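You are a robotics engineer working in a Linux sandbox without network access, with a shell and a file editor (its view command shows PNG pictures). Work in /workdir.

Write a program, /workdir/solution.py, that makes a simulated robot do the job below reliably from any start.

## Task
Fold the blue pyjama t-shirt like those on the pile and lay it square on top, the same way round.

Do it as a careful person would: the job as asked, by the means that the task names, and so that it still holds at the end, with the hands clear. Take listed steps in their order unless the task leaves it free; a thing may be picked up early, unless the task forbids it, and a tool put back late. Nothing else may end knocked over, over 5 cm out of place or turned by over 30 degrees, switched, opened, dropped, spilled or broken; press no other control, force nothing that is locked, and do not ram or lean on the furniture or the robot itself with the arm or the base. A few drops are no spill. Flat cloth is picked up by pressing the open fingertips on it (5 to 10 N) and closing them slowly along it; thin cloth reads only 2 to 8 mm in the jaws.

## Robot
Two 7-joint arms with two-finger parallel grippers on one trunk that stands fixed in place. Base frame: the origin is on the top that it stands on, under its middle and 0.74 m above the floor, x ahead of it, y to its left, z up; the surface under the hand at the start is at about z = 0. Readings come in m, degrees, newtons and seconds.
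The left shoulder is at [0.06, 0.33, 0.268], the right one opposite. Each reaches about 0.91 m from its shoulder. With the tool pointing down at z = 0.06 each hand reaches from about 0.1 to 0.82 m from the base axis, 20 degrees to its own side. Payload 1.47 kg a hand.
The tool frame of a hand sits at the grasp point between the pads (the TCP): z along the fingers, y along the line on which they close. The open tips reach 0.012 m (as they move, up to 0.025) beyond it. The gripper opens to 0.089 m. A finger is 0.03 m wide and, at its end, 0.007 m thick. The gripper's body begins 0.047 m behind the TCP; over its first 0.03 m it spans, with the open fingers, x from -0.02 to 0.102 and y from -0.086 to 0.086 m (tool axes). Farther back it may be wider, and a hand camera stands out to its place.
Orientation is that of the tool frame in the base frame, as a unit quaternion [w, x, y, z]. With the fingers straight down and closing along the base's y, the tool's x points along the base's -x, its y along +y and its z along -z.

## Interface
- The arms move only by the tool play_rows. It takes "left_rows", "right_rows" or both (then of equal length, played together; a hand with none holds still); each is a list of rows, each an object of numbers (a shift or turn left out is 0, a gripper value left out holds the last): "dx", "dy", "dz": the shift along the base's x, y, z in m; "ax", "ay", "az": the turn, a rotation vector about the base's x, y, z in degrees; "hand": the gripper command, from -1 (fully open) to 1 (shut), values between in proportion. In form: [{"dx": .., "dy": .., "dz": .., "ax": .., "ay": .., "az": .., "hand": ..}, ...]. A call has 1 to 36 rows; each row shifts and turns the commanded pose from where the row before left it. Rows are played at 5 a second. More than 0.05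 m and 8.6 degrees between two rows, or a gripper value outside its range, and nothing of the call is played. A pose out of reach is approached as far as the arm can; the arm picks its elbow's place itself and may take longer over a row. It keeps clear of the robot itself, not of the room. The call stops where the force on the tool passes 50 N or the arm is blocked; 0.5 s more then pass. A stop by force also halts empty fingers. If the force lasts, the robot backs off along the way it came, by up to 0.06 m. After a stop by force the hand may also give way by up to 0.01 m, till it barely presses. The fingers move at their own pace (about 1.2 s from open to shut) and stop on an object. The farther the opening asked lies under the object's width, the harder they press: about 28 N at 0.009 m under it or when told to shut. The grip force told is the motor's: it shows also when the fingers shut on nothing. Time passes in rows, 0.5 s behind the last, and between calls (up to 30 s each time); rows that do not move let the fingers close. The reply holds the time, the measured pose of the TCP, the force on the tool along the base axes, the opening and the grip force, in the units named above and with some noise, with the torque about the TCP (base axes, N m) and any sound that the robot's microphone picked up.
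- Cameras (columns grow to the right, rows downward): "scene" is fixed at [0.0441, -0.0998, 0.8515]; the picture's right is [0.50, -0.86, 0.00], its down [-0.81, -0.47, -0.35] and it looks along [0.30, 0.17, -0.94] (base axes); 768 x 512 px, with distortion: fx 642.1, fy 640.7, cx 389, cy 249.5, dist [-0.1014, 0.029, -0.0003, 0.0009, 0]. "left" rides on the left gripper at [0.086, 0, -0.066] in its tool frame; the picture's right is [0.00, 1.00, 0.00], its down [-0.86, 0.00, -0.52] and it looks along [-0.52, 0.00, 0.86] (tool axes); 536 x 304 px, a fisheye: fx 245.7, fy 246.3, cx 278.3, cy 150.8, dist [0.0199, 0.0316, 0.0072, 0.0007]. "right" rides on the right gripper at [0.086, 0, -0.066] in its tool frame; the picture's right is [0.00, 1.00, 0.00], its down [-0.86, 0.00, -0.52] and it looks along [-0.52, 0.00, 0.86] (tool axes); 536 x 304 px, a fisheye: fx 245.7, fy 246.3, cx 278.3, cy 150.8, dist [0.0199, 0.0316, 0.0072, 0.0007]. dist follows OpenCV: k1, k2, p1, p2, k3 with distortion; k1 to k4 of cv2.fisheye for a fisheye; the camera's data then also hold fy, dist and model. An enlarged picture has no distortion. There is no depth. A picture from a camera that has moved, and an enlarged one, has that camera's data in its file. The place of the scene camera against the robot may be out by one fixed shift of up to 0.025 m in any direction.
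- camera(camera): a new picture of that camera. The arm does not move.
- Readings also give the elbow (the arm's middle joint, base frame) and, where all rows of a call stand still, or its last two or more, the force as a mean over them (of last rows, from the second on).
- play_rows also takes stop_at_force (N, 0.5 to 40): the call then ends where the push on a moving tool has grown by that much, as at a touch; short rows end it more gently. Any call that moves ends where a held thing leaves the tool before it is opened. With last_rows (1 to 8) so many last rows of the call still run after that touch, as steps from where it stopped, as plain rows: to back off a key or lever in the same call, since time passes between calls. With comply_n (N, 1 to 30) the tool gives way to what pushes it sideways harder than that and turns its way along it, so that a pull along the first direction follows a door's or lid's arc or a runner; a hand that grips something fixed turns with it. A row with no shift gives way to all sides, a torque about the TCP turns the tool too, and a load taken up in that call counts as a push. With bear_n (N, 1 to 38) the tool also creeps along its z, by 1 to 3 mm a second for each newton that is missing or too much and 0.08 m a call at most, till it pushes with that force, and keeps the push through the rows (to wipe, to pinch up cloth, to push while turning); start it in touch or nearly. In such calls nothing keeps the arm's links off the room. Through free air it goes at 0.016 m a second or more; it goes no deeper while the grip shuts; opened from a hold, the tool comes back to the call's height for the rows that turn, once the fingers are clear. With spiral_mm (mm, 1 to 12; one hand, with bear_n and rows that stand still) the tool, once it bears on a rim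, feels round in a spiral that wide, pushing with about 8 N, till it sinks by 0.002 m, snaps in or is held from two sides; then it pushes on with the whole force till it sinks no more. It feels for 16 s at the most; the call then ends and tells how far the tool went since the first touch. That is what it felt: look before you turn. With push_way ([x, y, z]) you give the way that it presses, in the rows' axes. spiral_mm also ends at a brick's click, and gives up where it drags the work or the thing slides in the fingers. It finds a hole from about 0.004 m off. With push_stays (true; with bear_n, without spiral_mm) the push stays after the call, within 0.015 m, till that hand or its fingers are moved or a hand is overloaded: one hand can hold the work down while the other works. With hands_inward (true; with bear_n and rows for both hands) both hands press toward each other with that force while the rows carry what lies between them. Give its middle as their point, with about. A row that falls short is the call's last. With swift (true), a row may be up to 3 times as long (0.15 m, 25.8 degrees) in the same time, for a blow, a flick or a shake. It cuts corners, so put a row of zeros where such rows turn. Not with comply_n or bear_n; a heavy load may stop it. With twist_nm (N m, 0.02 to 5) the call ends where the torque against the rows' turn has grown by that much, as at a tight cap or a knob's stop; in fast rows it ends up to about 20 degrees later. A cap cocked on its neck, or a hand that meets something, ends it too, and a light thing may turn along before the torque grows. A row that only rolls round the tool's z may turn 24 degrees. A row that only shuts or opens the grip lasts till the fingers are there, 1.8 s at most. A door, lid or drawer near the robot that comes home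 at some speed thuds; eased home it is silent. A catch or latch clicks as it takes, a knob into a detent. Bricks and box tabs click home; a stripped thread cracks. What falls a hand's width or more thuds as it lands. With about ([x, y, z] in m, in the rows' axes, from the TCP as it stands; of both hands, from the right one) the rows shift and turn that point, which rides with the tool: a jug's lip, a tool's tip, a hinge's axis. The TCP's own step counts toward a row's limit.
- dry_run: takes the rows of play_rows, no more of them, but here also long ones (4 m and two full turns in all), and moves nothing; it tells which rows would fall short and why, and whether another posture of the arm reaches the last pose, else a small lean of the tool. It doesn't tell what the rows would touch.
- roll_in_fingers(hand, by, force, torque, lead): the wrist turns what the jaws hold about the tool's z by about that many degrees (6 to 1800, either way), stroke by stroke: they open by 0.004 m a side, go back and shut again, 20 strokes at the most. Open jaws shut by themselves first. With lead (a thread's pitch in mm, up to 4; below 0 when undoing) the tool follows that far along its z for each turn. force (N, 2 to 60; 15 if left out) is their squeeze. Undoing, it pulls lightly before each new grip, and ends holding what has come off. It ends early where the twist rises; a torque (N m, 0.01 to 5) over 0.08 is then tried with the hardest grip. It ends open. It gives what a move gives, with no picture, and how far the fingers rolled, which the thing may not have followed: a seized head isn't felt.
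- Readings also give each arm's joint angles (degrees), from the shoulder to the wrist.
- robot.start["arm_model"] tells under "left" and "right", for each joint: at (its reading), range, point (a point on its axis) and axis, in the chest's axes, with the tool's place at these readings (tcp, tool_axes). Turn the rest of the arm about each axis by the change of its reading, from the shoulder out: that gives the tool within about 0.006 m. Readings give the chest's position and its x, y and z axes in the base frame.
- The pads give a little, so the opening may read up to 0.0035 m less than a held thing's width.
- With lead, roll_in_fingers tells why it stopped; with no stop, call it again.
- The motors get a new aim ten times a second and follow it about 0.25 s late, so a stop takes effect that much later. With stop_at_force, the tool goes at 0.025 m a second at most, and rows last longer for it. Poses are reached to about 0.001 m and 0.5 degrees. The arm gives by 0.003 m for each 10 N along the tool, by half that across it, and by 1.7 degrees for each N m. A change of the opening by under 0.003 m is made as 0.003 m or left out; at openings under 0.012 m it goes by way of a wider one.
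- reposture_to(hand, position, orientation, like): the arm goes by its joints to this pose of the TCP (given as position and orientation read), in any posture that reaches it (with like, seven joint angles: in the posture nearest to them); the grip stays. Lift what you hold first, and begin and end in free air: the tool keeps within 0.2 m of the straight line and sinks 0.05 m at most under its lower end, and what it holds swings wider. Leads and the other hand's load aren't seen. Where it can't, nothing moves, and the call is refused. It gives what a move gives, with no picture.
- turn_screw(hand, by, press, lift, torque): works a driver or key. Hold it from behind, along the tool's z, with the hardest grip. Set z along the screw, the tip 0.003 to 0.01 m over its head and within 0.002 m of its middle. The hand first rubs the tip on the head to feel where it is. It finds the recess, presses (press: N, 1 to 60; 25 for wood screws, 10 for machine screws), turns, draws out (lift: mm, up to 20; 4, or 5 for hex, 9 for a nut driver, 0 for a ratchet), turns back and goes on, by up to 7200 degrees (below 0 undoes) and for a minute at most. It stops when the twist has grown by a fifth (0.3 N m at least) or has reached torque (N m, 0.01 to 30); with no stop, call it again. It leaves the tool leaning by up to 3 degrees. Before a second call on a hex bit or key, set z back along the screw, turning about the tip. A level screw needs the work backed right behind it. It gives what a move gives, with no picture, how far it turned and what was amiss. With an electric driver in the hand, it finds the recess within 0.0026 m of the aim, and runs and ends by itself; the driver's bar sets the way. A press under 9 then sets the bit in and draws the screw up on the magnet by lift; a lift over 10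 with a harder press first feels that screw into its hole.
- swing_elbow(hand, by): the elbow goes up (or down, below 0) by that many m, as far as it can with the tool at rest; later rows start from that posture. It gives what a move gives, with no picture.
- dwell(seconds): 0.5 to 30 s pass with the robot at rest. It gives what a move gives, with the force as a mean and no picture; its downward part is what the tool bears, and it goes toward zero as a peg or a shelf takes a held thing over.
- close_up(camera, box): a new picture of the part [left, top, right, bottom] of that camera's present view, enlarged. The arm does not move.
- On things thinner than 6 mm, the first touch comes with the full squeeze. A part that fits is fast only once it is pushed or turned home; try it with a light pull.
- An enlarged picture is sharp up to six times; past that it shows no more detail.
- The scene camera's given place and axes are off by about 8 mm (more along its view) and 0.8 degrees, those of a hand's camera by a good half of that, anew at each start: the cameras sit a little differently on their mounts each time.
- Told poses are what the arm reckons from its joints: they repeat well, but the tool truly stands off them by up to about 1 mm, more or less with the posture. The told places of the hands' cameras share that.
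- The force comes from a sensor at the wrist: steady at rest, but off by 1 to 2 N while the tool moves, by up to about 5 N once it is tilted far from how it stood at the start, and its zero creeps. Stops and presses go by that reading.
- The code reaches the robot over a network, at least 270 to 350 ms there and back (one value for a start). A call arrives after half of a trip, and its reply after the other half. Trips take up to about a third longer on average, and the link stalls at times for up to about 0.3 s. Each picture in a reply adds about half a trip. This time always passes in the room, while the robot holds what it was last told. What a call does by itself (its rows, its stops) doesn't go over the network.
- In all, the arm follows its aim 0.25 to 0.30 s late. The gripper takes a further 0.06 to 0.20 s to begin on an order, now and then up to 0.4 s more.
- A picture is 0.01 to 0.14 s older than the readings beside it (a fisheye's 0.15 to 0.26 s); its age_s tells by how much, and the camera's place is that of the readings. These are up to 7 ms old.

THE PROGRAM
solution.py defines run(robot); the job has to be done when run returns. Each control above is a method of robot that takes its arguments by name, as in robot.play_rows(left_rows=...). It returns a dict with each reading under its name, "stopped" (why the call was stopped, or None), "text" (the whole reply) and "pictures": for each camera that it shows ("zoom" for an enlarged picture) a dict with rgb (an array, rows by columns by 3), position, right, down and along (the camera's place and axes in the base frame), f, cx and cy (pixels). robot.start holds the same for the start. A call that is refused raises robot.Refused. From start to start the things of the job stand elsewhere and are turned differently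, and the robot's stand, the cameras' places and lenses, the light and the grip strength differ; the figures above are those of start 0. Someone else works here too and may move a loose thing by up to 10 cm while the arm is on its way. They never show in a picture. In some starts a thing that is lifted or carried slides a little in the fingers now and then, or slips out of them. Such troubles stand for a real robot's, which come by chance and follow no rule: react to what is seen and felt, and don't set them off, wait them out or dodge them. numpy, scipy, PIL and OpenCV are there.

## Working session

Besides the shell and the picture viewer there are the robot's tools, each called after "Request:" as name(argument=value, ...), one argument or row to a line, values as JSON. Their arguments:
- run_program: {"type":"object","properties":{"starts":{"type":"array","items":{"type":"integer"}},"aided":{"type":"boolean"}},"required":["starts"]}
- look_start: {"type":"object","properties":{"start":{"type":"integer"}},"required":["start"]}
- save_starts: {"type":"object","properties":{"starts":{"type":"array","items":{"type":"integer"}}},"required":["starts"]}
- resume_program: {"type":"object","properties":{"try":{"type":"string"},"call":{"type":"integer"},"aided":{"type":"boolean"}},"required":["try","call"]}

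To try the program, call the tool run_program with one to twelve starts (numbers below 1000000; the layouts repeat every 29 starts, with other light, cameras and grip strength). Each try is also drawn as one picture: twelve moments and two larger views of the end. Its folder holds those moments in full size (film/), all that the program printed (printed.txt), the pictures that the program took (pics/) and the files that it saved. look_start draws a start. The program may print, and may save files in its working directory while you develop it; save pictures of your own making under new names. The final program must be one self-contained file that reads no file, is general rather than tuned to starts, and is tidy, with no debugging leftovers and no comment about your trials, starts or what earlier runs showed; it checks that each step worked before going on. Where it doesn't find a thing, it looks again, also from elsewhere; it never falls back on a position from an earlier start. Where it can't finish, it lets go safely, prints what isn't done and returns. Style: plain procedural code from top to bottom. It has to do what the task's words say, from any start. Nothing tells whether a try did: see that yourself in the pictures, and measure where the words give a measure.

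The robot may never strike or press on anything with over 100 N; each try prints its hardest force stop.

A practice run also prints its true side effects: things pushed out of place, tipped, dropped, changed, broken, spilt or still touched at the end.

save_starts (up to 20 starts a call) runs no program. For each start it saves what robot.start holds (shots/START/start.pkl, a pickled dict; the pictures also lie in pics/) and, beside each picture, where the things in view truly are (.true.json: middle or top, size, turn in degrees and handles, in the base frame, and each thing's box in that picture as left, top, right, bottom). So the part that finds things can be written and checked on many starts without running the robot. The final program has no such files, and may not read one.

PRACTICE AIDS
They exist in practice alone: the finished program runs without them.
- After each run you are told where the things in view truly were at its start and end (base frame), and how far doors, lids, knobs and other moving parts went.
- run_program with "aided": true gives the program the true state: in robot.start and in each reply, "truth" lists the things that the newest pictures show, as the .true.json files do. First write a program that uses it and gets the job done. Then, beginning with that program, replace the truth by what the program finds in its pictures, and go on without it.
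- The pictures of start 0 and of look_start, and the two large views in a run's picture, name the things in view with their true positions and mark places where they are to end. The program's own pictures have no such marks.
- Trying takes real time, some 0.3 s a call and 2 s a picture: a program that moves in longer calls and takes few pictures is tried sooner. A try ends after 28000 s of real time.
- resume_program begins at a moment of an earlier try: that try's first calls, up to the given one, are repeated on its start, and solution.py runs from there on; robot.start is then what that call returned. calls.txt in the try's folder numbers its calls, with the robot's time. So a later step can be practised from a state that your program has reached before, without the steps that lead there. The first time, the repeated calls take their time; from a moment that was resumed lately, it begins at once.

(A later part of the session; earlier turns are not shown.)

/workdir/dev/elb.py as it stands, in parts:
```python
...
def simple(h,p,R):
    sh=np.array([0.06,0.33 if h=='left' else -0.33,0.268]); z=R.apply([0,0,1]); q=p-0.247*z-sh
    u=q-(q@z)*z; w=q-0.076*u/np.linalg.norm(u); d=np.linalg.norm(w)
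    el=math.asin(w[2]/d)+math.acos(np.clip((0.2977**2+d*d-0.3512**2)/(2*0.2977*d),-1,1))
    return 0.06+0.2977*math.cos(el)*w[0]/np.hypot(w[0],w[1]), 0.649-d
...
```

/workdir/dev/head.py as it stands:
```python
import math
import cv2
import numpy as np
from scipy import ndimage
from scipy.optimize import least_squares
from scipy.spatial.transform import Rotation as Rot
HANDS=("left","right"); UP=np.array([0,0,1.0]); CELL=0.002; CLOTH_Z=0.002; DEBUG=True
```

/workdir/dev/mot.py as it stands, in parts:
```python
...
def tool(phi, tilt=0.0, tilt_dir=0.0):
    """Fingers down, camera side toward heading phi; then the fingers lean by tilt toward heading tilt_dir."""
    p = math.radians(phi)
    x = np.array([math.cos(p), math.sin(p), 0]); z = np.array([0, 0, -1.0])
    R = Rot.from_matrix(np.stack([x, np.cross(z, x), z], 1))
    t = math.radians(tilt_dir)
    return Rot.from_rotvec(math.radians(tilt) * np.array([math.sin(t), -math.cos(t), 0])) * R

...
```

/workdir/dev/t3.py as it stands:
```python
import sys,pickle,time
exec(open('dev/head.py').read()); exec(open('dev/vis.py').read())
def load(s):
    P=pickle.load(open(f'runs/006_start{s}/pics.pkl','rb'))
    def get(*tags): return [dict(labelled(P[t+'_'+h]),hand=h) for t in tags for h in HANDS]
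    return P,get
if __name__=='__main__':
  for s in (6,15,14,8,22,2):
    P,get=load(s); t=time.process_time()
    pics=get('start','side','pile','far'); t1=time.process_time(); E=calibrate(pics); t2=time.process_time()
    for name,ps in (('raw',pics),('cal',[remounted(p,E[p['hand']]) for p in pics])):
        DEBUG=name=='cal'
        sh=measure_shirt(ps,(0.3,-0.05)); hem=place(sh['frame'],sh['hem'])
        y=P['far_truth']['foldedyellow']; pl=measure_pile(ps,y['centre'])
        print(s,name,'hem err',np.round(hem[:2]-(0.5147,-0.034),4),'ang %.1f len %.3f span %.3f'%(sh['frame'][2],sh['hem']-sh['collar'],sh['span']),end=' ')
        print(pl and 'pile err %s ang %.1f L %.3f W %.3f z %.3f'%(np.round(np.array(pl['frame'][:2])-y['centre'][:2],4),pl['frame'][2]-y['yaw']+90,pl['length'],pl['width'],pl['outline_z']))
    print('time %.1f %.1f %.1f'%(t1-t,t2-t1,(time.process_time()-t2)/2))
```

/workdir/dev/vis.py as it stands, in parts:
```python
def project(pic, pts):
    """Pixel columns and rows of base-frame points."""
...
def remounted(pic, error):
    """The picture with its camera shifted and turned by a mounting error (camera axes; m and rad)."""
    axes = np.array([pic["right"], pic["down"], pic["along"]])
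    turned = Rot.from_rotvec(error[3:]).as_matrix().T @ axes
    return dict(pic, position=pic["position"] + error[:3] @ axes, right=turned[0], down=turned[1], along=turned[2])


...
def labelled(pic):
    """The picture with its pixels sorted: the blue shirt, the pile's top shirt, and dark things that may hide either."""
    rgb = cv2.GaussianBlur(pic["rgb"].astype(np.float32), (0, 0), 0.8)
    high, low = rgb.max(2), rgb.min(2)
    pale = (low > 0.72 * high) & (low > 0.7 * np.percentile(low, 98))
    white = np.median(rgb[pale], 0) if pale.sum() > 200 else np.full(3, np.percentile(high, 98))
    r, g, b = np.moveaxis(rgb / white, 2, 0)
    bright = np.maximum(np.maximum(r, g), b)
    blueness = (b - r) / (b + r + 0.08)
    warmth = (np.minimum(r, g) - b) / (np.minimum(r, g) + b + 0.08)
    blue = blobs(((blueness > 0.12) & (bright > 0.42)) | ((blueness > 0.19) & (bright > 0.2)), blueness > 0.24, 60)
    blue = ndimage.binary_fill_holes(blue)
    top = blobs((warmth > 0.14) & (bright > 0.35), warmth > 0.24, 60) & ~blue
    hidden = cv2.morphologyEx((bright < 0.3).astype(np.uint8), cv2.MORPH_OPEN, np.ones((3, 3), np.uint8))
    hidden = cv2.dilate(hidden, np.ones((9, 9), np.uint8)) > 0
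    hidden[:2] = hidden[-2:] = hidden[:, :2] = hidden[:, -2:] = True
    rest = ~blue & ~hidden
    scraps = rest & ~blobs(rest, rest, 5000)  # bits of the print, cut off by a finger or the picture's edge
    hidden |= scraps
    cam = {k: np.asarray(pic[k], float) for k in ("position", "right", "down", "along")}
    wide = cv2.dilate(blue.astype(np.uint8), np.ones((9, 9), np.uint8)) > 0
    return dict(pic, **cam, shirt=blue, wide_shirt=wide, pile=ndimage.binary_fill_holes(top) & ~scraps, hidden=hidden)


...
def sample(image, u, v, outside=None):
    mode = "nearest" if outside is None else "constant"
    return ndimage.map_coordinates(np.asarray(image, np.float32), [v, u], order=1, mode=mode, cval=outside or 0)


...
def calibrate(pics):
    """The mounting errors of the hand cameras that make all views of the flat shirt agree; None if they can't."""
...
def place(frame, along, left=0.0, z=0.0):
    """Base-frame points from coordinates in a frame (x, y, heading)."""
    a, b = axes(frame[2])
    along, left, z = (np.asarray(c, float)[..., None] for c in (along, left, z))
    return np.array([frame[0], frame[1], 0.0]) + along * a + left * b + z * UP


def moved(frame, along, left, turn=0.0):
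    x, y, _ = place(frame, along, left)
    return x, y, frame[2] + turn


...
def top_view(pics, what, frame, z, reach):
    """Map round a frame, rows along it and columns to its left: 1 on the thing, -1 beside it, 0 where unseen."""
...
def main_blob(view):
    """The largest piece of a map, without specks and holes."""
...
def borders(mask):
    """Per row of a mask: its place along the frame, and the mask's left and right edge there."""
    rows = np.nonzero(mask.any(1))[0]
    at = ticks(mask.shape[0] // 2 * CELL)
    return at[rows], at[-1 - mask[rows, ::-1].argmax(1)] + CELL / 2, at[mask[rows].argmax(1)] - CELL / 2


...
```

View /workdir/dev/o.png

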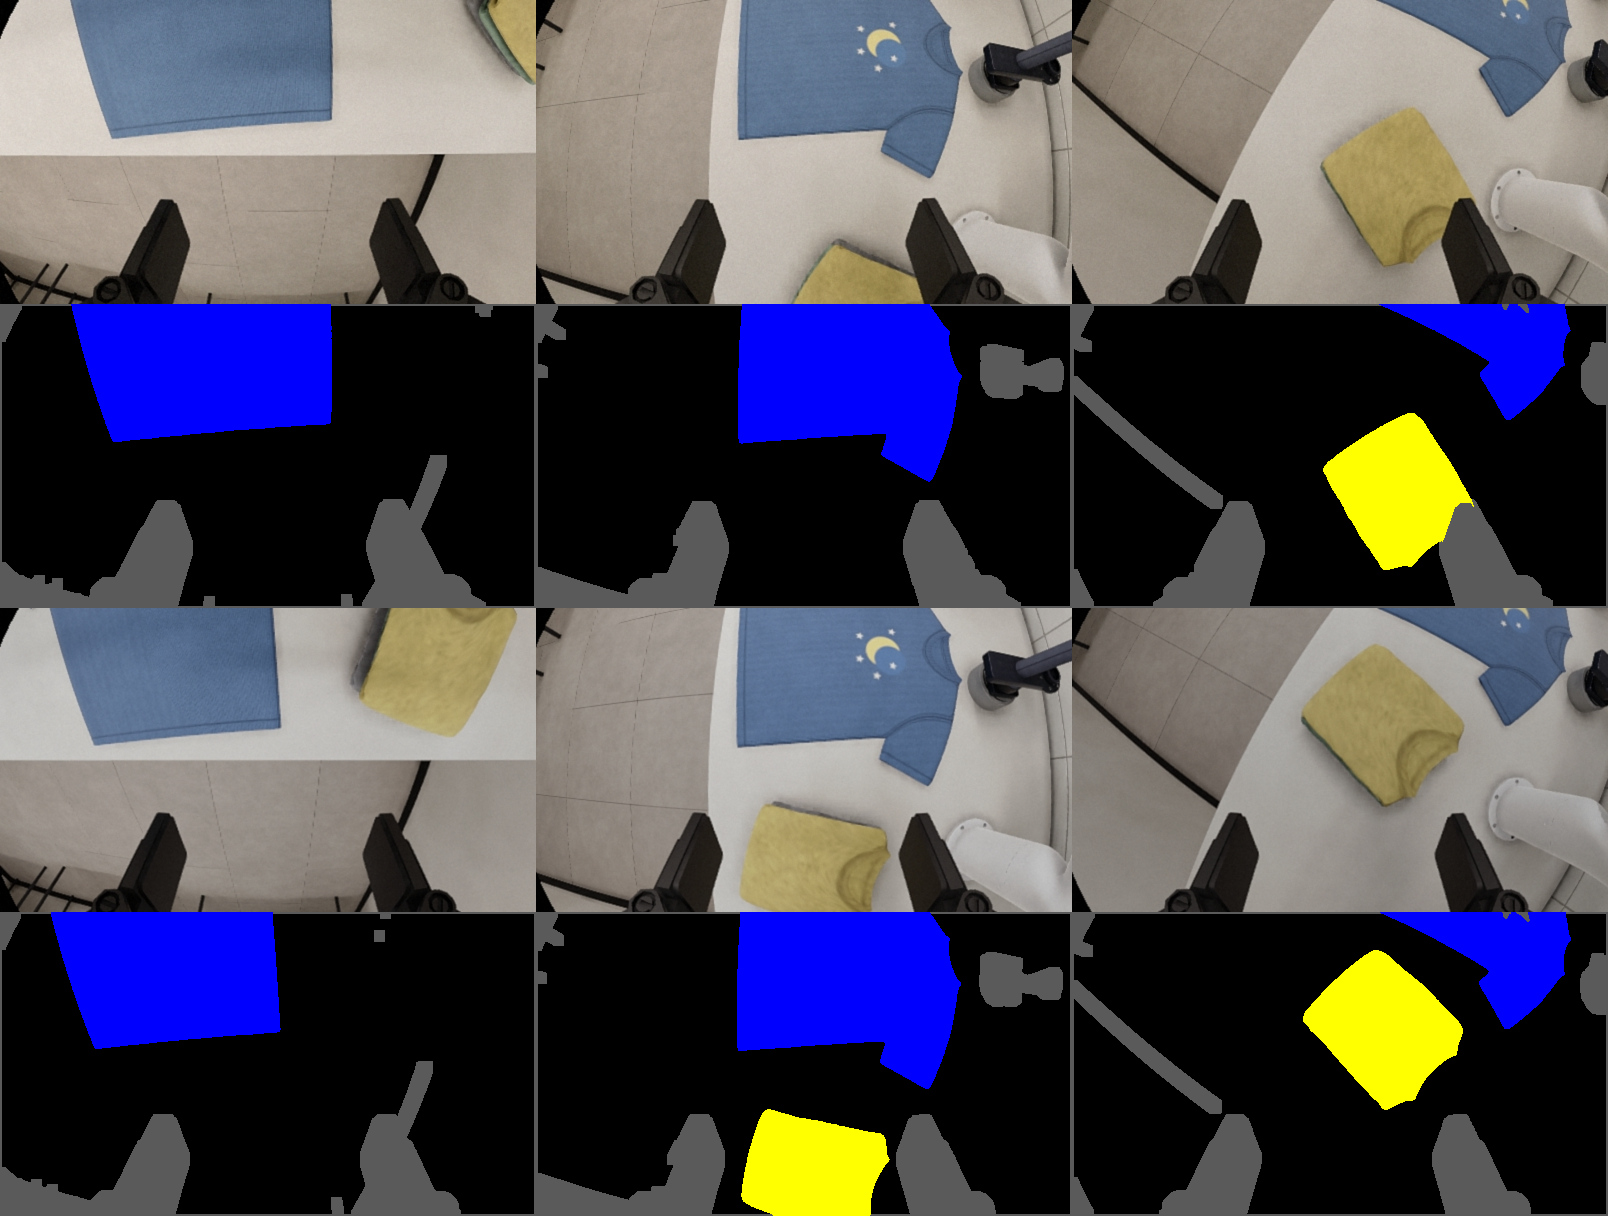

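```bash
cd /workdir; cat > dev/t6.py <<'E'
exec(open('dev/t3.py').read().split("if __name__")[0])
import json
def feats(pic):
    rgb = cv2.GaussianBlur(pic["rgb"].astype(np.float32), (0, 0), 0.8)
    high, low = rgb.max(2), rgb.min(2)
    pale = (low > 0.72 * high) & (low > 0.7 * np.percentile(low, 98))
    white = np.median(rgb[pale], 0) if pale.sum() > 200 else np.full(3, np.percentile(high, 98))
    r, g, b = np.moveaxis(rgb / white, 2, 0)
    bright = np.maximum(np.maximum(r, g), b)
    return white,bright,(b - r) / (b + r + 0.08),(np.minimum(r, g) - b) / (np.minimum(r, g) + b + 0.08)
lay=pickle.load(open('dev/lay.pkl','rb'))
for s in range(40):
    st=pickle.load(open(f'shots/{s}/start.pkl','rb')); x,y,al=lay[s%29]; out=[]
    for c in ('scene','left'):
        p=st['pictures'][c]; p=dict(p,**{k:np.asarray(p[k],float) for k in ("position", "right", "down", "along")})
        white,bright,bl,wa=feats(p)
        A,L=np.meshgrid(np.linspace(-.07,.07,30),np.linspace(-.055,.055,30))
        u,v=project(p,place((x,y,al),A,L,0.06)); ok=(u>3)&(v>3)&(u<p['rgb'].shape[1]-3)&(v<p['rgb'].shape[0]-3)
        w=sample(wa,u[ok],v[ok]) if ok.sum()>20 else [np.nan]
        u2,v2=project(p,place((0.42,-0.04,4),A,L,0.0)); ok=(u2>3)&(v2>3)&(u2<p['rgb'].shape[1]-3)&(v2<p['rgb'].shape[0]-3)
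        b=sample(bl,u2[ok],v2[ok]) if ok.sum()>20 else [np.nan]
        other=wa[(bright>0.35)&~ndimage.binary_dilation(ndimage.binary_opening(wa>0.13,iterations=3),iterations=6)]
        out.append('%s white %s warm %s blue %s other %.3f'%(c[0],white.astype(int),np.round(np.percentile(w,[10,50]),2),np.round(np.percentile(b,[10,50]),2),np.percentile(other,99.5)))
    print(s,*out)
E
python3 dev/t6.py
```

```text
0 s white [173 160 145] warm [0.19 0.21] blue [0.25 0.26] other 0.028 l white [156 152 143] warm [0.18 0.19] blue [0.25 0.25] other 0.055
1 s white [151 143 137] warm [0.24 0.25] blue [0.27 0.28] other 0.037 l white [167 167 164] warm [0.2  0.21] blue [0.26 0.27] other 0.044
2 s white [168 162 160] warm [0.03 0.21] blue [0.26 0.26] other 0.016 l white [170 165 159] warm [0.18 0.19] blue [0.24 0.25] other 0.035
3 s white [177 171 170] warm [0.2  0.21] blue [0.26 0.27] other 0.022 l white [178 169 165] warm [0.17 0.18] blue [0.26 0.27] other 0.031
4 s white [160 156 152] warm [-0.02 -0.01] blue [0.26 0.26] other 0.021 l white [175 164 157] warm [0.19 0.2 ] blue [0.25 0.25] other 0.044
5 s white [222 190 173] warm [0.21 0.22] blue [0.24 0.24] other 0.035 l white [176 161 147] warm [0.19 0.2 ] blue [0.24 0.25] other 0.052
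6 s white [161 153 147] warm [0.21 0.22] blue [0.29 0.29] other 0.027 l white [164 159 156] warm [0.2 0.2] blue [0.29 0.29] other 0.039
7 s white [167 161 152] warm [0.22 0.24] blue [0.27 0.28] other 0.035 l white [175 169 159] warm [0.19 0.2 ] blue [0.26 0.27] other 0.049
8 s white [125 120 116] warm [0.24 0.26] blue [0.29 0.3 ] other 0.042 l white [168 163 157] warm [0.23 0.24] blue [0.28 0.29] other 0.060
9 s white [182 181 173] warm [0.21 0.22] blue [0.26 0.27] other 0.019 l white [181 172 162] warm [0.19 0.2 ] blue [0.24 0.24] other 0.046
10 s white [152 147 145] warm [0.13 0.22] blue [0.28 0.29] other 0.018 l white [153 152 156] warm [0.19 0.19] blue [0.28 0.29] other 0.024
11 s white [148 148 144] warm [0.23 0.24] blue [0.29 0.3 ] other 0.026 l white [150 150 145] warm [0.21 0.22] blue [0.3 0.3] other 0.048
12 s white [166 163 159] warm [0.2  0.21] blue [0.25 0.26] other 0.023 l white [183 186 186] warm [0.18 0.19] blue [0.25 0.25] other 0.033
13 s white [166 157 151] warm [0.25 0.26] blue [0.28 0.29] other 0.041 l white [181 164 154] warm [0.23 0.23] blue [0.28 0.28] other 0.050
14 s white [180 175 164] warm [0.2  0.21] blue [0.25 0.26] other 0.029 l white [194 186 176] warm [0.17 0.18] blue [0.23 0.24] other 0.051
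15 s white [157 154 150] warm [0.22 0.24] blue [0.28 0.28] other 0.022 l white [187 180 169] warm [0.21 0.22] blue [0.26 0.27] other 0.049
16 s white [181 171 161] warm [0.2  0.22] blue [0.26 0.27] other 0.024 l white [187 182 175] warm [0.18 0.19] blue [0.25 0.25] other 0.051
17 s white [184 184 183] warm [0.2  0.21] blue [0.26 0.26] other 0.020 l white [180 171 166] warm [0.18 0.18] blue [0.24 0.25] other 0.037
18 s white [162 156 152] warm [0.23 0.24] blue [0.28 0.29] other 0.020 l white [182 171 161] warm [0.2 0.2] blue [0.27 0.28] other 0.049
19 s white [163 151 146] warm [0.21 0.22] blue [0.27 0.27] other 0.026 l white [146 151 150] warm [0.19 0.2 ] blue [0.27 0.28] other 0.031
20 s white [181 169 157] warm [0.19 0.2 ] blue [0.26 0.26] other 0.022 l white [161 168 171] warm [0.18 0.19] blue [0.26 0.27] other 0.041
21 s white [159 149 143] warm [0.22 0.23] blue [0.3 0.3] other 0.030 l white [173 160 149] warm [0.21 0.23] blue [0.29 0.29] other 0.051Traceback (most recent call last):
  File "/workdir/dev/t6.py", line 13, in <module>
    st=pickle.load(open(f'shots/{s}/start.pkl','rb')); x,y,al=lay[s%29]; out=[]
                                                              ~~~^^^^^^
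KeyError: 22
```

```bash
cd /workdir; sed -i 's/blueness > 0.24, 60/blueness > 0.19, 150/; s/(warmth > 0.14) \& (bright > 0.35), warmth > 0.24, 60/(warmth > 0.1) \& (bright > 0.35), warmth > 0.14, 150/' dev/vis.py; python3 dev/t3.py | grep -v raw
cat > dev/t7.py <<'E'
exec(open('dev/t3.py').read().split("if __name__")[0])
DEBUG=False; rows=[]
for s in (8,2,6):
    P,get=load(s); pics=get('start','side','pile','far'); E=calibrate(pics)
    y=P['far_truth']['foldedyellow']; fr=(*y['centre'][:2],y['yaw']-90)
    al,le=np.meshgrid(np.arange(.16,-.16,-.0008),np.arange(.15,-.15,-.0008),indexing='ij'); ims=[]
    ps=[remounted(p,E[p['hand']]) for p in get('end','end2','pile')]
    for i,z in ((4,.052),(0,.075),(2,.075),(1,.075)):
        u,v=(c.astype(np.float32) for c in project(ps[i],place(fr,al,le,z))); im=cv2.remap(ps[i]['rgb'],u,v,1)
        cv2.rectangle(im,(int((.15-.0945)/.0008),int((.16-.1145)/.0008)),(int((.15+.0945)/.0008),int((.16+.1145)/.0008)),(255,0,0),1); ims.append(im)
    rows.append(np.hstack(ims))
cv2.imwrite('dev/o.png',np.vstack(rows)[...,::-1])
E
python3 dev/t7.py
```

```text
calib 8 5283 [0.25 0.48 0.79] [ 0.3 -0.1 -0.3 -0.3  0.2 -0.3  0.7  0.1 -0.2 -0.4  0.8  0.3]
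pile z 0.052000000000000005 spread 0.95 notches [0.002 0.002 0.002 0.012]
6 cal hem err [0.0006 0.0005] ang 4.0 len 0.446 span 0.257 pile err [ 0.0001 -0.0006] ang 0.7 L 0.218 W 0.178 z 0.052
time 0.3 1.3 1.0
calib 8 4824 [0.27 0.54 0.89] [-0.2  0.2  0.1 -0.6 -1.2 -0.2  0.9 -1.   2.  -0.2  0.9  0. ]
pile z 0.048 spread 1.36 notches [0.    0.006 0.008 0.01 ]
15 cal hem err [ 0.0007 -0.0006] ang 3.8 len 0.446 span 0.257 pile err [0.001  0.0027] ang -0.3 L 0.222 W 0.178 z 0.048
time 0.3 0.8 1.0
calib 8 5103 [0.3  0.55 0.86] [-0.  -0.   0.7  0.6  0.1  0.9  0.3 -0.9 -0.4  0.3  0.3  0.3]
pile z 0.046000000000000006 spread 1.23 notches [0.    0.002 0.002 0.012]
14 cal hem err [ 0.0015 -0.0008] ang 3.8 len 0.446 span 0.257 pile err [0.001  0.0009] ang 1.6 L 0.226 W 0.182 z 0.046
time 0.3 1.1 1.0
calib 8 5202 [0.29 0.58 0.95] [-0.2  0.3 -2.3 -0.3 -1.  -0.7 -0.2 -0.4  0.6 -0.2 -0.3  0.1]
pile z 0.056 spread 1.06 notches [0.    0.002 0.004 0.01 ]
8 cal hem err [0.0008 0.0023] ang 4.2 len 0.448 span 0.259 pile err [0.0001 0.0037] ang 1.5 L 0.222 W 0.178 z 0.056
time 0.2 0.9 0.9
calib 8 5168 [0.32 0.65 1.03] [ 0.2  0.4 -0.9 -0.4  0.7 -0.7  0.  -0.1 -0.9  0.4  0.  -1.7]
pile z 0.05 spread 1.01 notches [0.    0.    0.002 0.012]
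22 cal hem err [0.0001 0.    ] ang 4.2 len 0.448 span 0.258 pile err [-0.0005 -0.001 ] ang 1.1 L 0.222 W 0.180 z 0.050
time 0.3 1.1 0.9
calib 8 5174 [0.36 0.67 1.05] [ 0.5 -0.4  0.7 -0.2  0.2  0.6  0.7 -0.4 -0.7 -0.1  0.7  1. ]
pile z 0.05 spread 1.18 notches [0.    0.002 0.004 0.01 ]
2 cal hem err [-0.0018 -0.0004] ang 3.6 len 0.444 span 0.256 pile err [0.0022 0.0009] ang 1.0 L 0.220 W 0.176 z 0.050
time 0.3 1.0 0.9
```

View /workdir/dev/o.png

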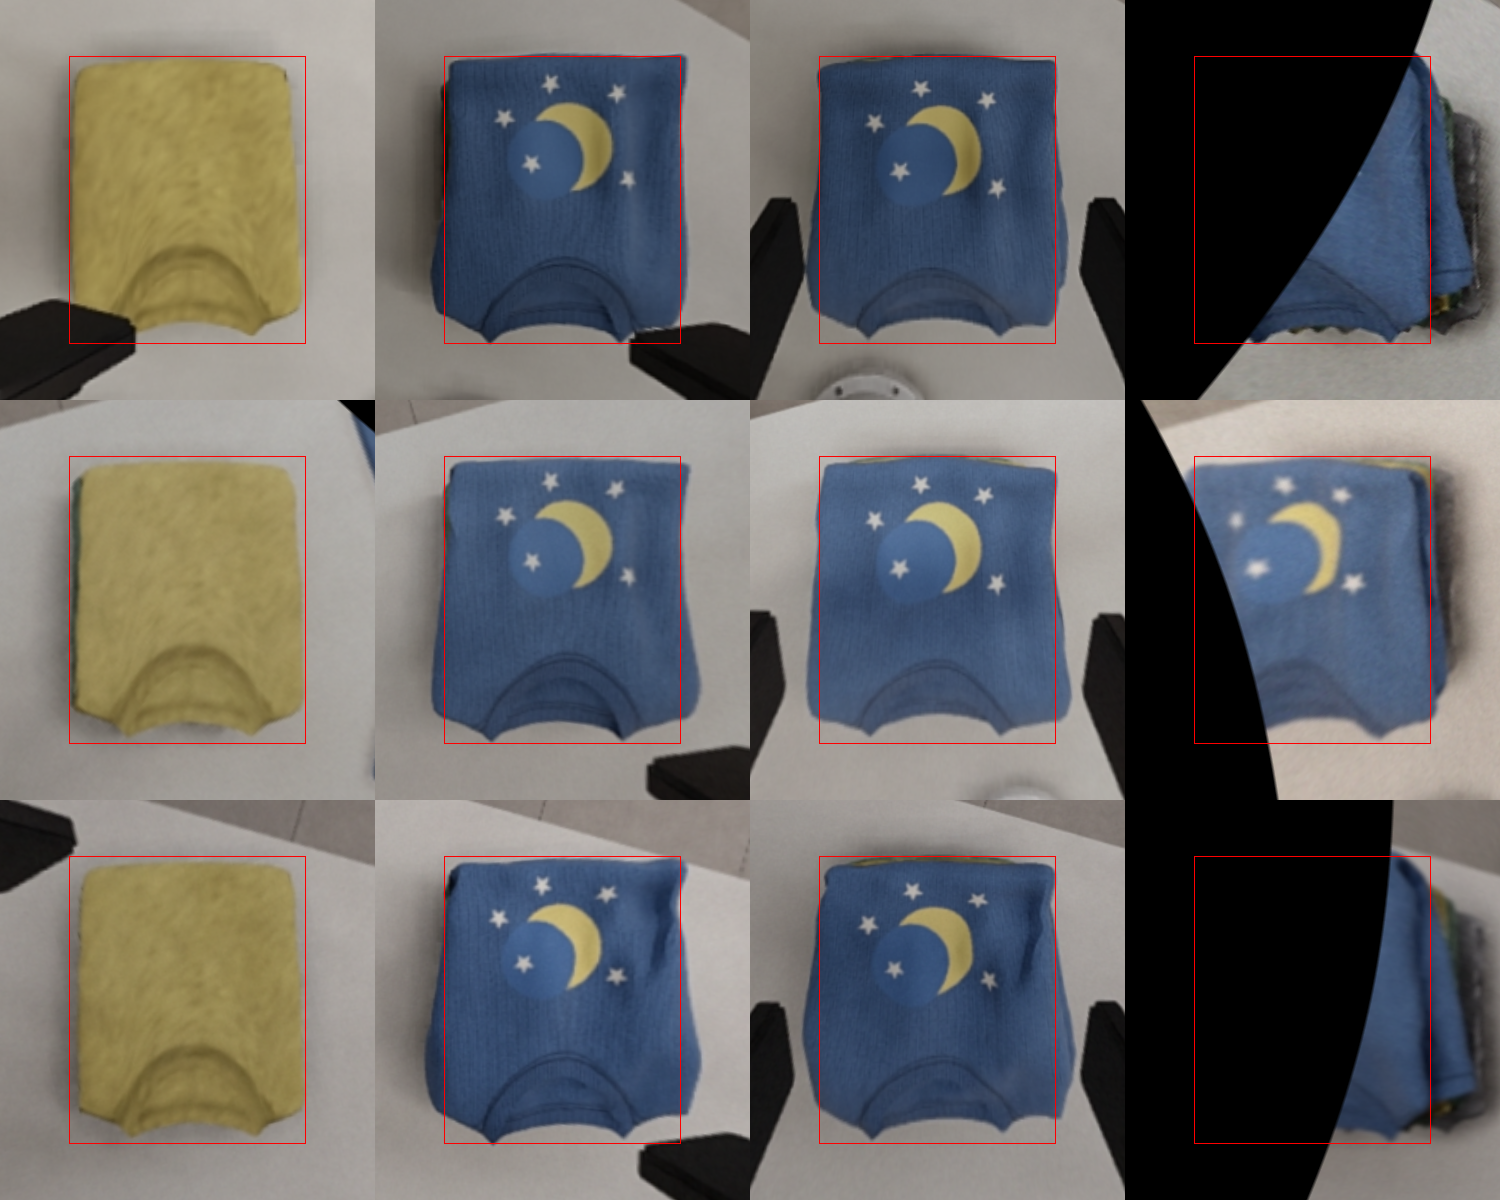

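```bash
cd /workdir; cat > dev/t8.py <<'E'
exec(open('dev/t3.py').read().split("if __name__")[0])
DEBUG=False; rows=[]
for s in (8,2,6,14):
    P,get=load(s); pics=get('start','side','pile','far'); E=calibrate(pics)
    fr=(0.5145,-0.034,4.1)
    al,le=np.meshgrid(np.arange(.03,-.48,-.0012),np.arange(.15,-.15,-.0012),indexing='ij'); ims=[]
    ps=[remounted(p,E[p['hand']]) for p in get('fold1','fold2')]
    for i,z in ((0,.005),(2,.008),(3,.008)):
        u,v=(c.astype(np.float32) for c in project(ps[i],place(fr,al,le,z))); im=cv2.remap(ps[i]['rgb'],u,v,1)
        cv2.rectangle(im,(int((.15-.0945)/.0012),int(.03/.0012)),(int((.15+.0945)/.0012),int(.477/.0012)),(255,0,0),1); ims.append(im)
    rows.append(np.hstack(ims))
    for tag,pp in (('f1',ps[:2]),('f2',ps[2:])):
        f=moved(fr,-0.22,0); a,l,r=borders(main_blob(top_view(pp,'shirt',f,0.006,0.3)))
        print(s,tag,'ends',np.round([a[0]-.22,a[-1]-.22],3),'left',np.round(np.interp(np.arange(-.18,.22,.04),a,l),3),'right',np.round(np.interp(np.arange(-.18,.22,.04),a,r),3))
cv2.imwrite('dev/o.png',np.vstack([np.hstack(rows[:2]),np.hstack(rows[2:])])[...,::-1])
E
python3 dev/t8.py
```

```text
8 f1 ends [-0.438 -0.002] left [0.061 0.073 0.079 0.095 0.095 0.095 0.097 0.095 0.093 0.093] right [-0.129 -0.207 -0.243 -0.221 -0.161 -0.161 -0.161 -0.161 -0.161 -0.161]
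8 f2 ends [-0.44   0.002] left [0.099 0.097 0.099 0.095 0.097 0.099 0.099 0.097 0.097 0.095] right [-0.087 -0.085 -0.085 -0.083 -0.085 -0.085 -0.087 -0.087 -0.087 -0.089]
2 f1 ends [-0.434  0.   ] left [0.061 0.071 0.081 0.097 0.097 0.097 0.095 0.093 0.091 0.091] right [-0.129 -0.209 -0.239 -0.217 -0.159 -0.159 -0.159 -0.159 -0.159 -0.161]
2 f2 ends [-0.438  0.002] left [0.101 0.099 0.101 0.097 0.099 0.099 0.099 0.097 0.097 0.095] right [-0.085 -0.083 -0.081 -0.079 -0.081 -0.081 -0.083 -0.083 -0.081 -0.081]
6 f1 ends [-0.438  0.   ] left [0.063 0.069 0.091 0.093 0.095 0.095 0.095 0.097 0.095 0.093] right [-0.127 -0.211 -0.239 -0.217 -0.159 -0.159 -0.159 -0.159 -0.159 -0.159]
6 f2 ends [-0.436  0.004] left [0.095 0.091 0.093 0.093 0.095 0.097 0.097 0.101 0.103 0.101] right [-0.087 -0.085 -0.083 -0.083 -0.083 -0.085 -0.085 -0.085 -0.085 -0.085]
14 f1 ends [-0.428  0.   ] left [0.095 0.097 0.095 0.095 0.095 0.095 0.095 0.095 0.093 0.091] right [-0.125 -0.205 -0.241 -0.217 -0.159 -0.159 -0.159 -0.159 -0.159 -0.159]
14 f2 ends [-0.438  0.004] left [0.103 0.101 0.101 0.099 0.101 0.101 0.101 0.099 0.095 0.093] right [-0.087 -0.085 -0.081 -0.079 -0.081 -0.081 -0.081 -0.081 -0.081 -0.081]
```

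View /workdir/dev/o.png

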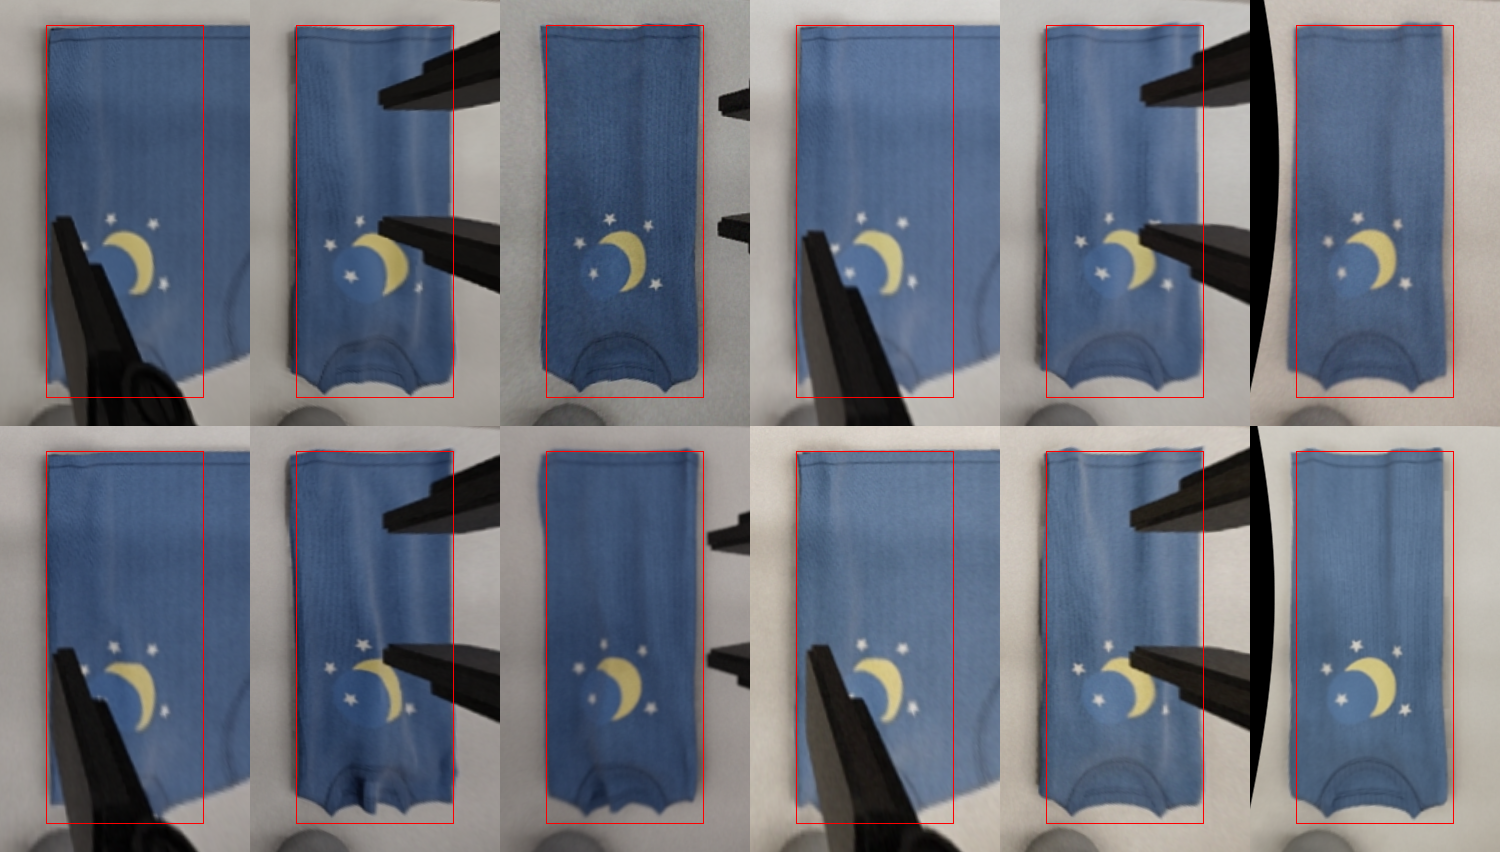

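```bash
cd /workdir
python3 - <<'E'
import pickle
l=pickle.load(open('dev/lay.pkl','rb')); l[22]=(0.329,0.43,-25); pickle.dump(l,open('dev/lay.pkl','wb'))
E
cat > dev/t9.py <<'E'
exec(open('dev/elb.py').read().split("if __name__")[0])
lay=pickle.load(open('dev/lay.pkl','rb')); Z=np.array([0,0,1.])
for s in sorted(lay):
    x,y,al=lay[s]; a=np.array([math.cos(math.radians(al)),math.sin(math.radians(al)),0]); b=np.cross(Z,a); out=[]
    for tilt in (45,55):
      for lean in (20,0,-18):
        R0=tool(al+90,tilt,al+90); tip=R0.inv().apply(-0.026*Z); R=Rot.from_rotvec(math.radians(lean)*b)*R0
        p=np.array([x,y,0.085])+0.107*a-0.07*b-R.apply(tip)
        out.append(simple('right',p,R)[1])
    o2=[]
    for lean in (0,20,40):
        R0=tool(al+90,45,al+90); tip=R0.inv().apply(-0.026*Z); R=Rot.from_rotvec(math.radians(lean)*b)*R0
        p=np.array([x,y,0.293])-0.12*a-0.07*b-R.apply(tip); w=p-0.2*R.apply(Z)
        o2.append('%.3f/%.2f'%(simple('right',p,R)[1],np.hypot(w[0]-.06,w[1]-.33)))
    print(s,np.round(lay[s],2),np.round(out,3),*o2)
E
python3 dev/t9.py; grep -n "out of reach" -r runs/006_start14/printed.txt runs/006_start14/calls.txt | head; python3 - <<'E'
import pickle
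P=pickle.load(open('/workdir/runs/006_start14/pics.pkl','rb'))
for t in ('over','down'): print(P[t+'_r']['text'][:1500]); print(list(P[t+'_r']))
E
```

```text
0 [  0.37   0.33 -25.  ] [0.193 0.206 0.211 0.21  0.218 0.221] 0.171/0.18 0.185/0.23 0.197/0.28
1 [ 0.34  0.42 -2.  ] [0.048 0.081 0.104 0.07  0.096 0.112] 0.141/0.19 0.128/0.24 0.117/0.29
2 [  0.37   0.33 -16.  ] [0.16  0.184 0.198 0.181 0.198 0.206] 0.195/0.22 0.196/0.26 0.198/0.31
3 [  0.34   0.38 -10.  ] [0.117 0.142 0.158 0.138 0.157 0.167] 0.166/0.18 0.164/0.23 0.162/0.27
4 [ 0.33  0.38 15.  ] [0.002 0.054 0.094 0.023 0.067 0.1  ] 0.181/0.28 0.144/0.31 0.113/0.35
5 [ 0.3   0.38 10.  ] [0.044 0.09  0.124 0.066 0.104 0.131] 0.193/0.24 0.165/0.28 0.141/0.31
6 [ 0.39  0.43 16.  ] [-0.086 -0.032  0.011 -0.064 -0.02   0.015] 0.110/0.31 0.067/0.35 0.032/0.39
7 [  0.36   0.38 -26.  ] [0.164 0.172 0.175 0.18  0.185 0.186] 0.126/0.14 0.142/0.19 0.157/0.24
8 [ 0.32  0.4  30.  ] [-0.089 -0.026  0.024 -0.07  -0.018  0.024] 0.138/0.32 0.085/0.35 0.040/0.38
9 [  0.29   0.38 -24.  ] [0.198 0.204 0.203 0.213 0.216 0.215] 0.139/0.10 0.160/0.15 0.178/0.19
10 [  0.34   0.42 -24.  ] [0.138 0.145 0.147 0.154 0.158 0.159] 0.098/0.10 0.114/0.16 0.129/0.21
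11 [  0.34   0.35 -22.  ] [0.187 0.201 0.207 0.205 0.214 0.217] 0.170/0.16 0.183/0.21 0.194/0.26
12 [ 0.3   0.35 30.  ] [-0.035  0.029  0.08  -0.016  0.036  0.079] 0.190/0.33 0.137/0.35 0.093/0.38
13 [ 0.3   0.35 -4.  ] [0.132 0.164 0.185 0.154 0.179 0.193] 0.208/0.21 0.200/0.25 0.193/0.29
14 [  0.29   0.42 -29.  ] [0.181 0.178 0.172 0.192 0.191 0.187] 0.086/0.04 0.113/0.09 0.136/0.14
15 [ 0.28  0.38 17.  ] [0.031 0.083 0.122 0.053 0.095 0.127] 0.203/0.25 0.168/0.28 0.139/0.31
16 [ 0.36  0.4  23.  ] [-0.073 -0.014  0.033 -0.053 -0.004  0.035] 0.141/0.32 0.092/0.36 0.051/0.39
17 [ 0.28  0.43 -8.  ] [0.108 0.129 0.142 0.128 0.143 0.151] 0.139/0.12 0.140/0.16 0.142/0.21
18 [ 0.33  0.43 16.  ] [-0.042  0.009  0.049 -0.02   0.022  0.054] 0.138/0.25 0.100/0.29 0.069/0.33
19 [ 0.33  0.33 -7.  ] [0.144 0.176 0.197 0.166 0.191 0.205] 0.218/0.23 0.210/0.27 0.205/0.31
20 [ 0.38  0.34 12.  ] [0.006 0.06  0.103 0.027 0.072 0.107] 0.193/0.33 0.153/0.37 0.120/0.41
21 [  0.33   0.38 -12.  ] [0.126 0.149 0.162 0.146 0.163 0.171] 0.162/0.17 0.162/0.22 0.164/0.26
22 [  0.33   0.43 -25.  ] [0.138 0.143 0.143 0.153 0.156 0.156] 0.086/0.08 0.104/0.14 0.121/0.19
23 [ 0.39  0.35 17.  ] [-0.031  0.028  0.074 -0.011  0.038  0.076] 0.176/0.35 0.129/0.39 0.091/0.42
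24 [  0.32   0.43 -20.  ] [0.125 0.135 0.14  0.142 0.148 0.151] 0.101/0.10 0.114/0.15 0.126/0.20
25 [ 0.35  0.32 29.  ] [-0.046  0.019  0.073 -0.029  0.025  0.071] 0.186/0.38 0.130/0.41 0.083/0.43
26 [0.34 0.35 2.  ] [0.075 0.117 0.147 0.098 0.132 0.155] 0.202/0.26 0.180/0.30 0.162/0.34
27 [  0.28   0.36 -21.  ] [0.204 0.213 0.216 0.22  0.225 0.227] 0.162/0.12 0.180/0.17 0.196/0.21
28 [ 0.37  0.28 -9.  ] [0.157 0.194 0.218 0.179 0.208 0.226] 0.248/0.29 0.237/0.33 0.227/0.37
clock: 83.4
left_position: [0.2566, 0.4882, 0.3095]
left_orientation: [-0.36, 0.771, 0.475, -0.225]
left_force: [-0.9, -2.0, -0.3]
left_wrist_torque: [0.0, -0.02, 0.12]
left_gripper_width: 0.0072
left_finger_force: 18.9
left_joint angles: [-147.3, 20.4, 143.7, 125.8, -33.4, 117.5, 63.8]
left_elbow: [0.0239, 0.3902, 0.557]
right_position: [0.1872, 0.3565, 0.3185]
right_orientation: [-0.137, 0.817, 0.515, 0.219]
right_force: [-0.2, 1.2, -2.8]
right_wrist_torque: [0.31, -0.21, 0.05]
right_gripper_width: 0.0068
right_finger_force: 19.4
right_joint angles: [64.9, 24.4, 21.5, 82.4, -24.2, 48.0, 30.2]
right_elbow: [0.113, -0.172, 0.5149]
right hand out of reach, approached as far as the arm can: row 21 (row 21: the arm would meet the other arm; short by 0.021 m and 1.0 degrees)
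left joints allow a turn about the tool's z of: [10.0, -110.0]
right joints allow a turn about the tool's z of: [160.0, -40.0]
chest position: [0.0001, 0.0001, 0.268]
chest axes: [[1.0, 0.0001, 0.0], [-0.0001, 1.0, 0.0], [0.0, 0.0, 1.0]]
['stopped', 'text', 'clock', 'left_position', 'left_orientation', 'left_force', 'left_wrist_torque', 'left_gripper_width', 'left_finger_force', 'left_joint angles', 'left_elbow', 'right_position', 'right_orientation', 'right_force', 'right_wrist_torque', 'right_gripper_width', 'right_finger_force', 'right_joint angles', 'right_elbow', 'right hand out of reach, approached as far as the arm can', "left joints allow a turn about the tool's z of", "right joints allow a turn about the tool's z of", 'chest position', 'chest axes']
clock: 87.0
left_position: [0.2421, 0.5093, 0.2973]
left_orientation: [-0.363, 0.776, 0.466, -0.218]
left_force: [-1.4, -2.4, 0.2]
left_wrist_torque: [-0.02, -0.06, 0.1]
left_gripper_width: 0.0072
left_finger_force: 19.4
left_joint angles: [-165.0, 20.6, 156.0, 130.8, -35.1, 111.6, 57.6]
left_elbow: [0.009, 0.3659, 0.5589]
right_position: [0.1716, 0.378, 0.3107]
right_orientation: [-0.136, 0.822, 0.507, 0.221]
right_force: [-0.2, 1.4, -3.1]
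right_wrist_torque: [0.34, -0.23, 0.04]
right_gripper_width: 0.0068
right_finger_force: 19.0
right_joint angles: [68.7, 29.0, 20.5, 76.6, -26.8, 49.8, 33.7]
right_elbow: [0.1101, -0.1511, 0.4999]
right hand out of reach, approached as far as the arm can: row 3 (row 3: the arm would meet the other arm; short by 0.013 m and 1.0 degrees)
left joints allow a turn about the tool's z of: [0.0, -120.0]
right joints allow a turn about the tool's z of: [0.0, 0.0]
chest position: [0.0001, 0.0001, 0.268]
chest axes: [[1.0, 0.0, 0.0], [0.0, 1.0, 0.0], [0.0, 0.0, 1.0]]
['stopped', 'text', 'clock', 'left_position', 'left_orientation', 'left_force', 'left_wrist_torque', 'left_gripper_width', 'left_finger_force', 'left_joint angles', 'left_elbow', 'right_position', 'right_orientation', 'right_force', 'right_wrist_torque', 'right_gripper_width', 'right_finger_force', 'right_joint angles', 'right_elbow', 'right hand out of reach, approached as far as the arm can', "left joints allow a turn about the tool's z of", "right joints allow a turn about the tool's z of", 'chest position', 'chest axes']
```

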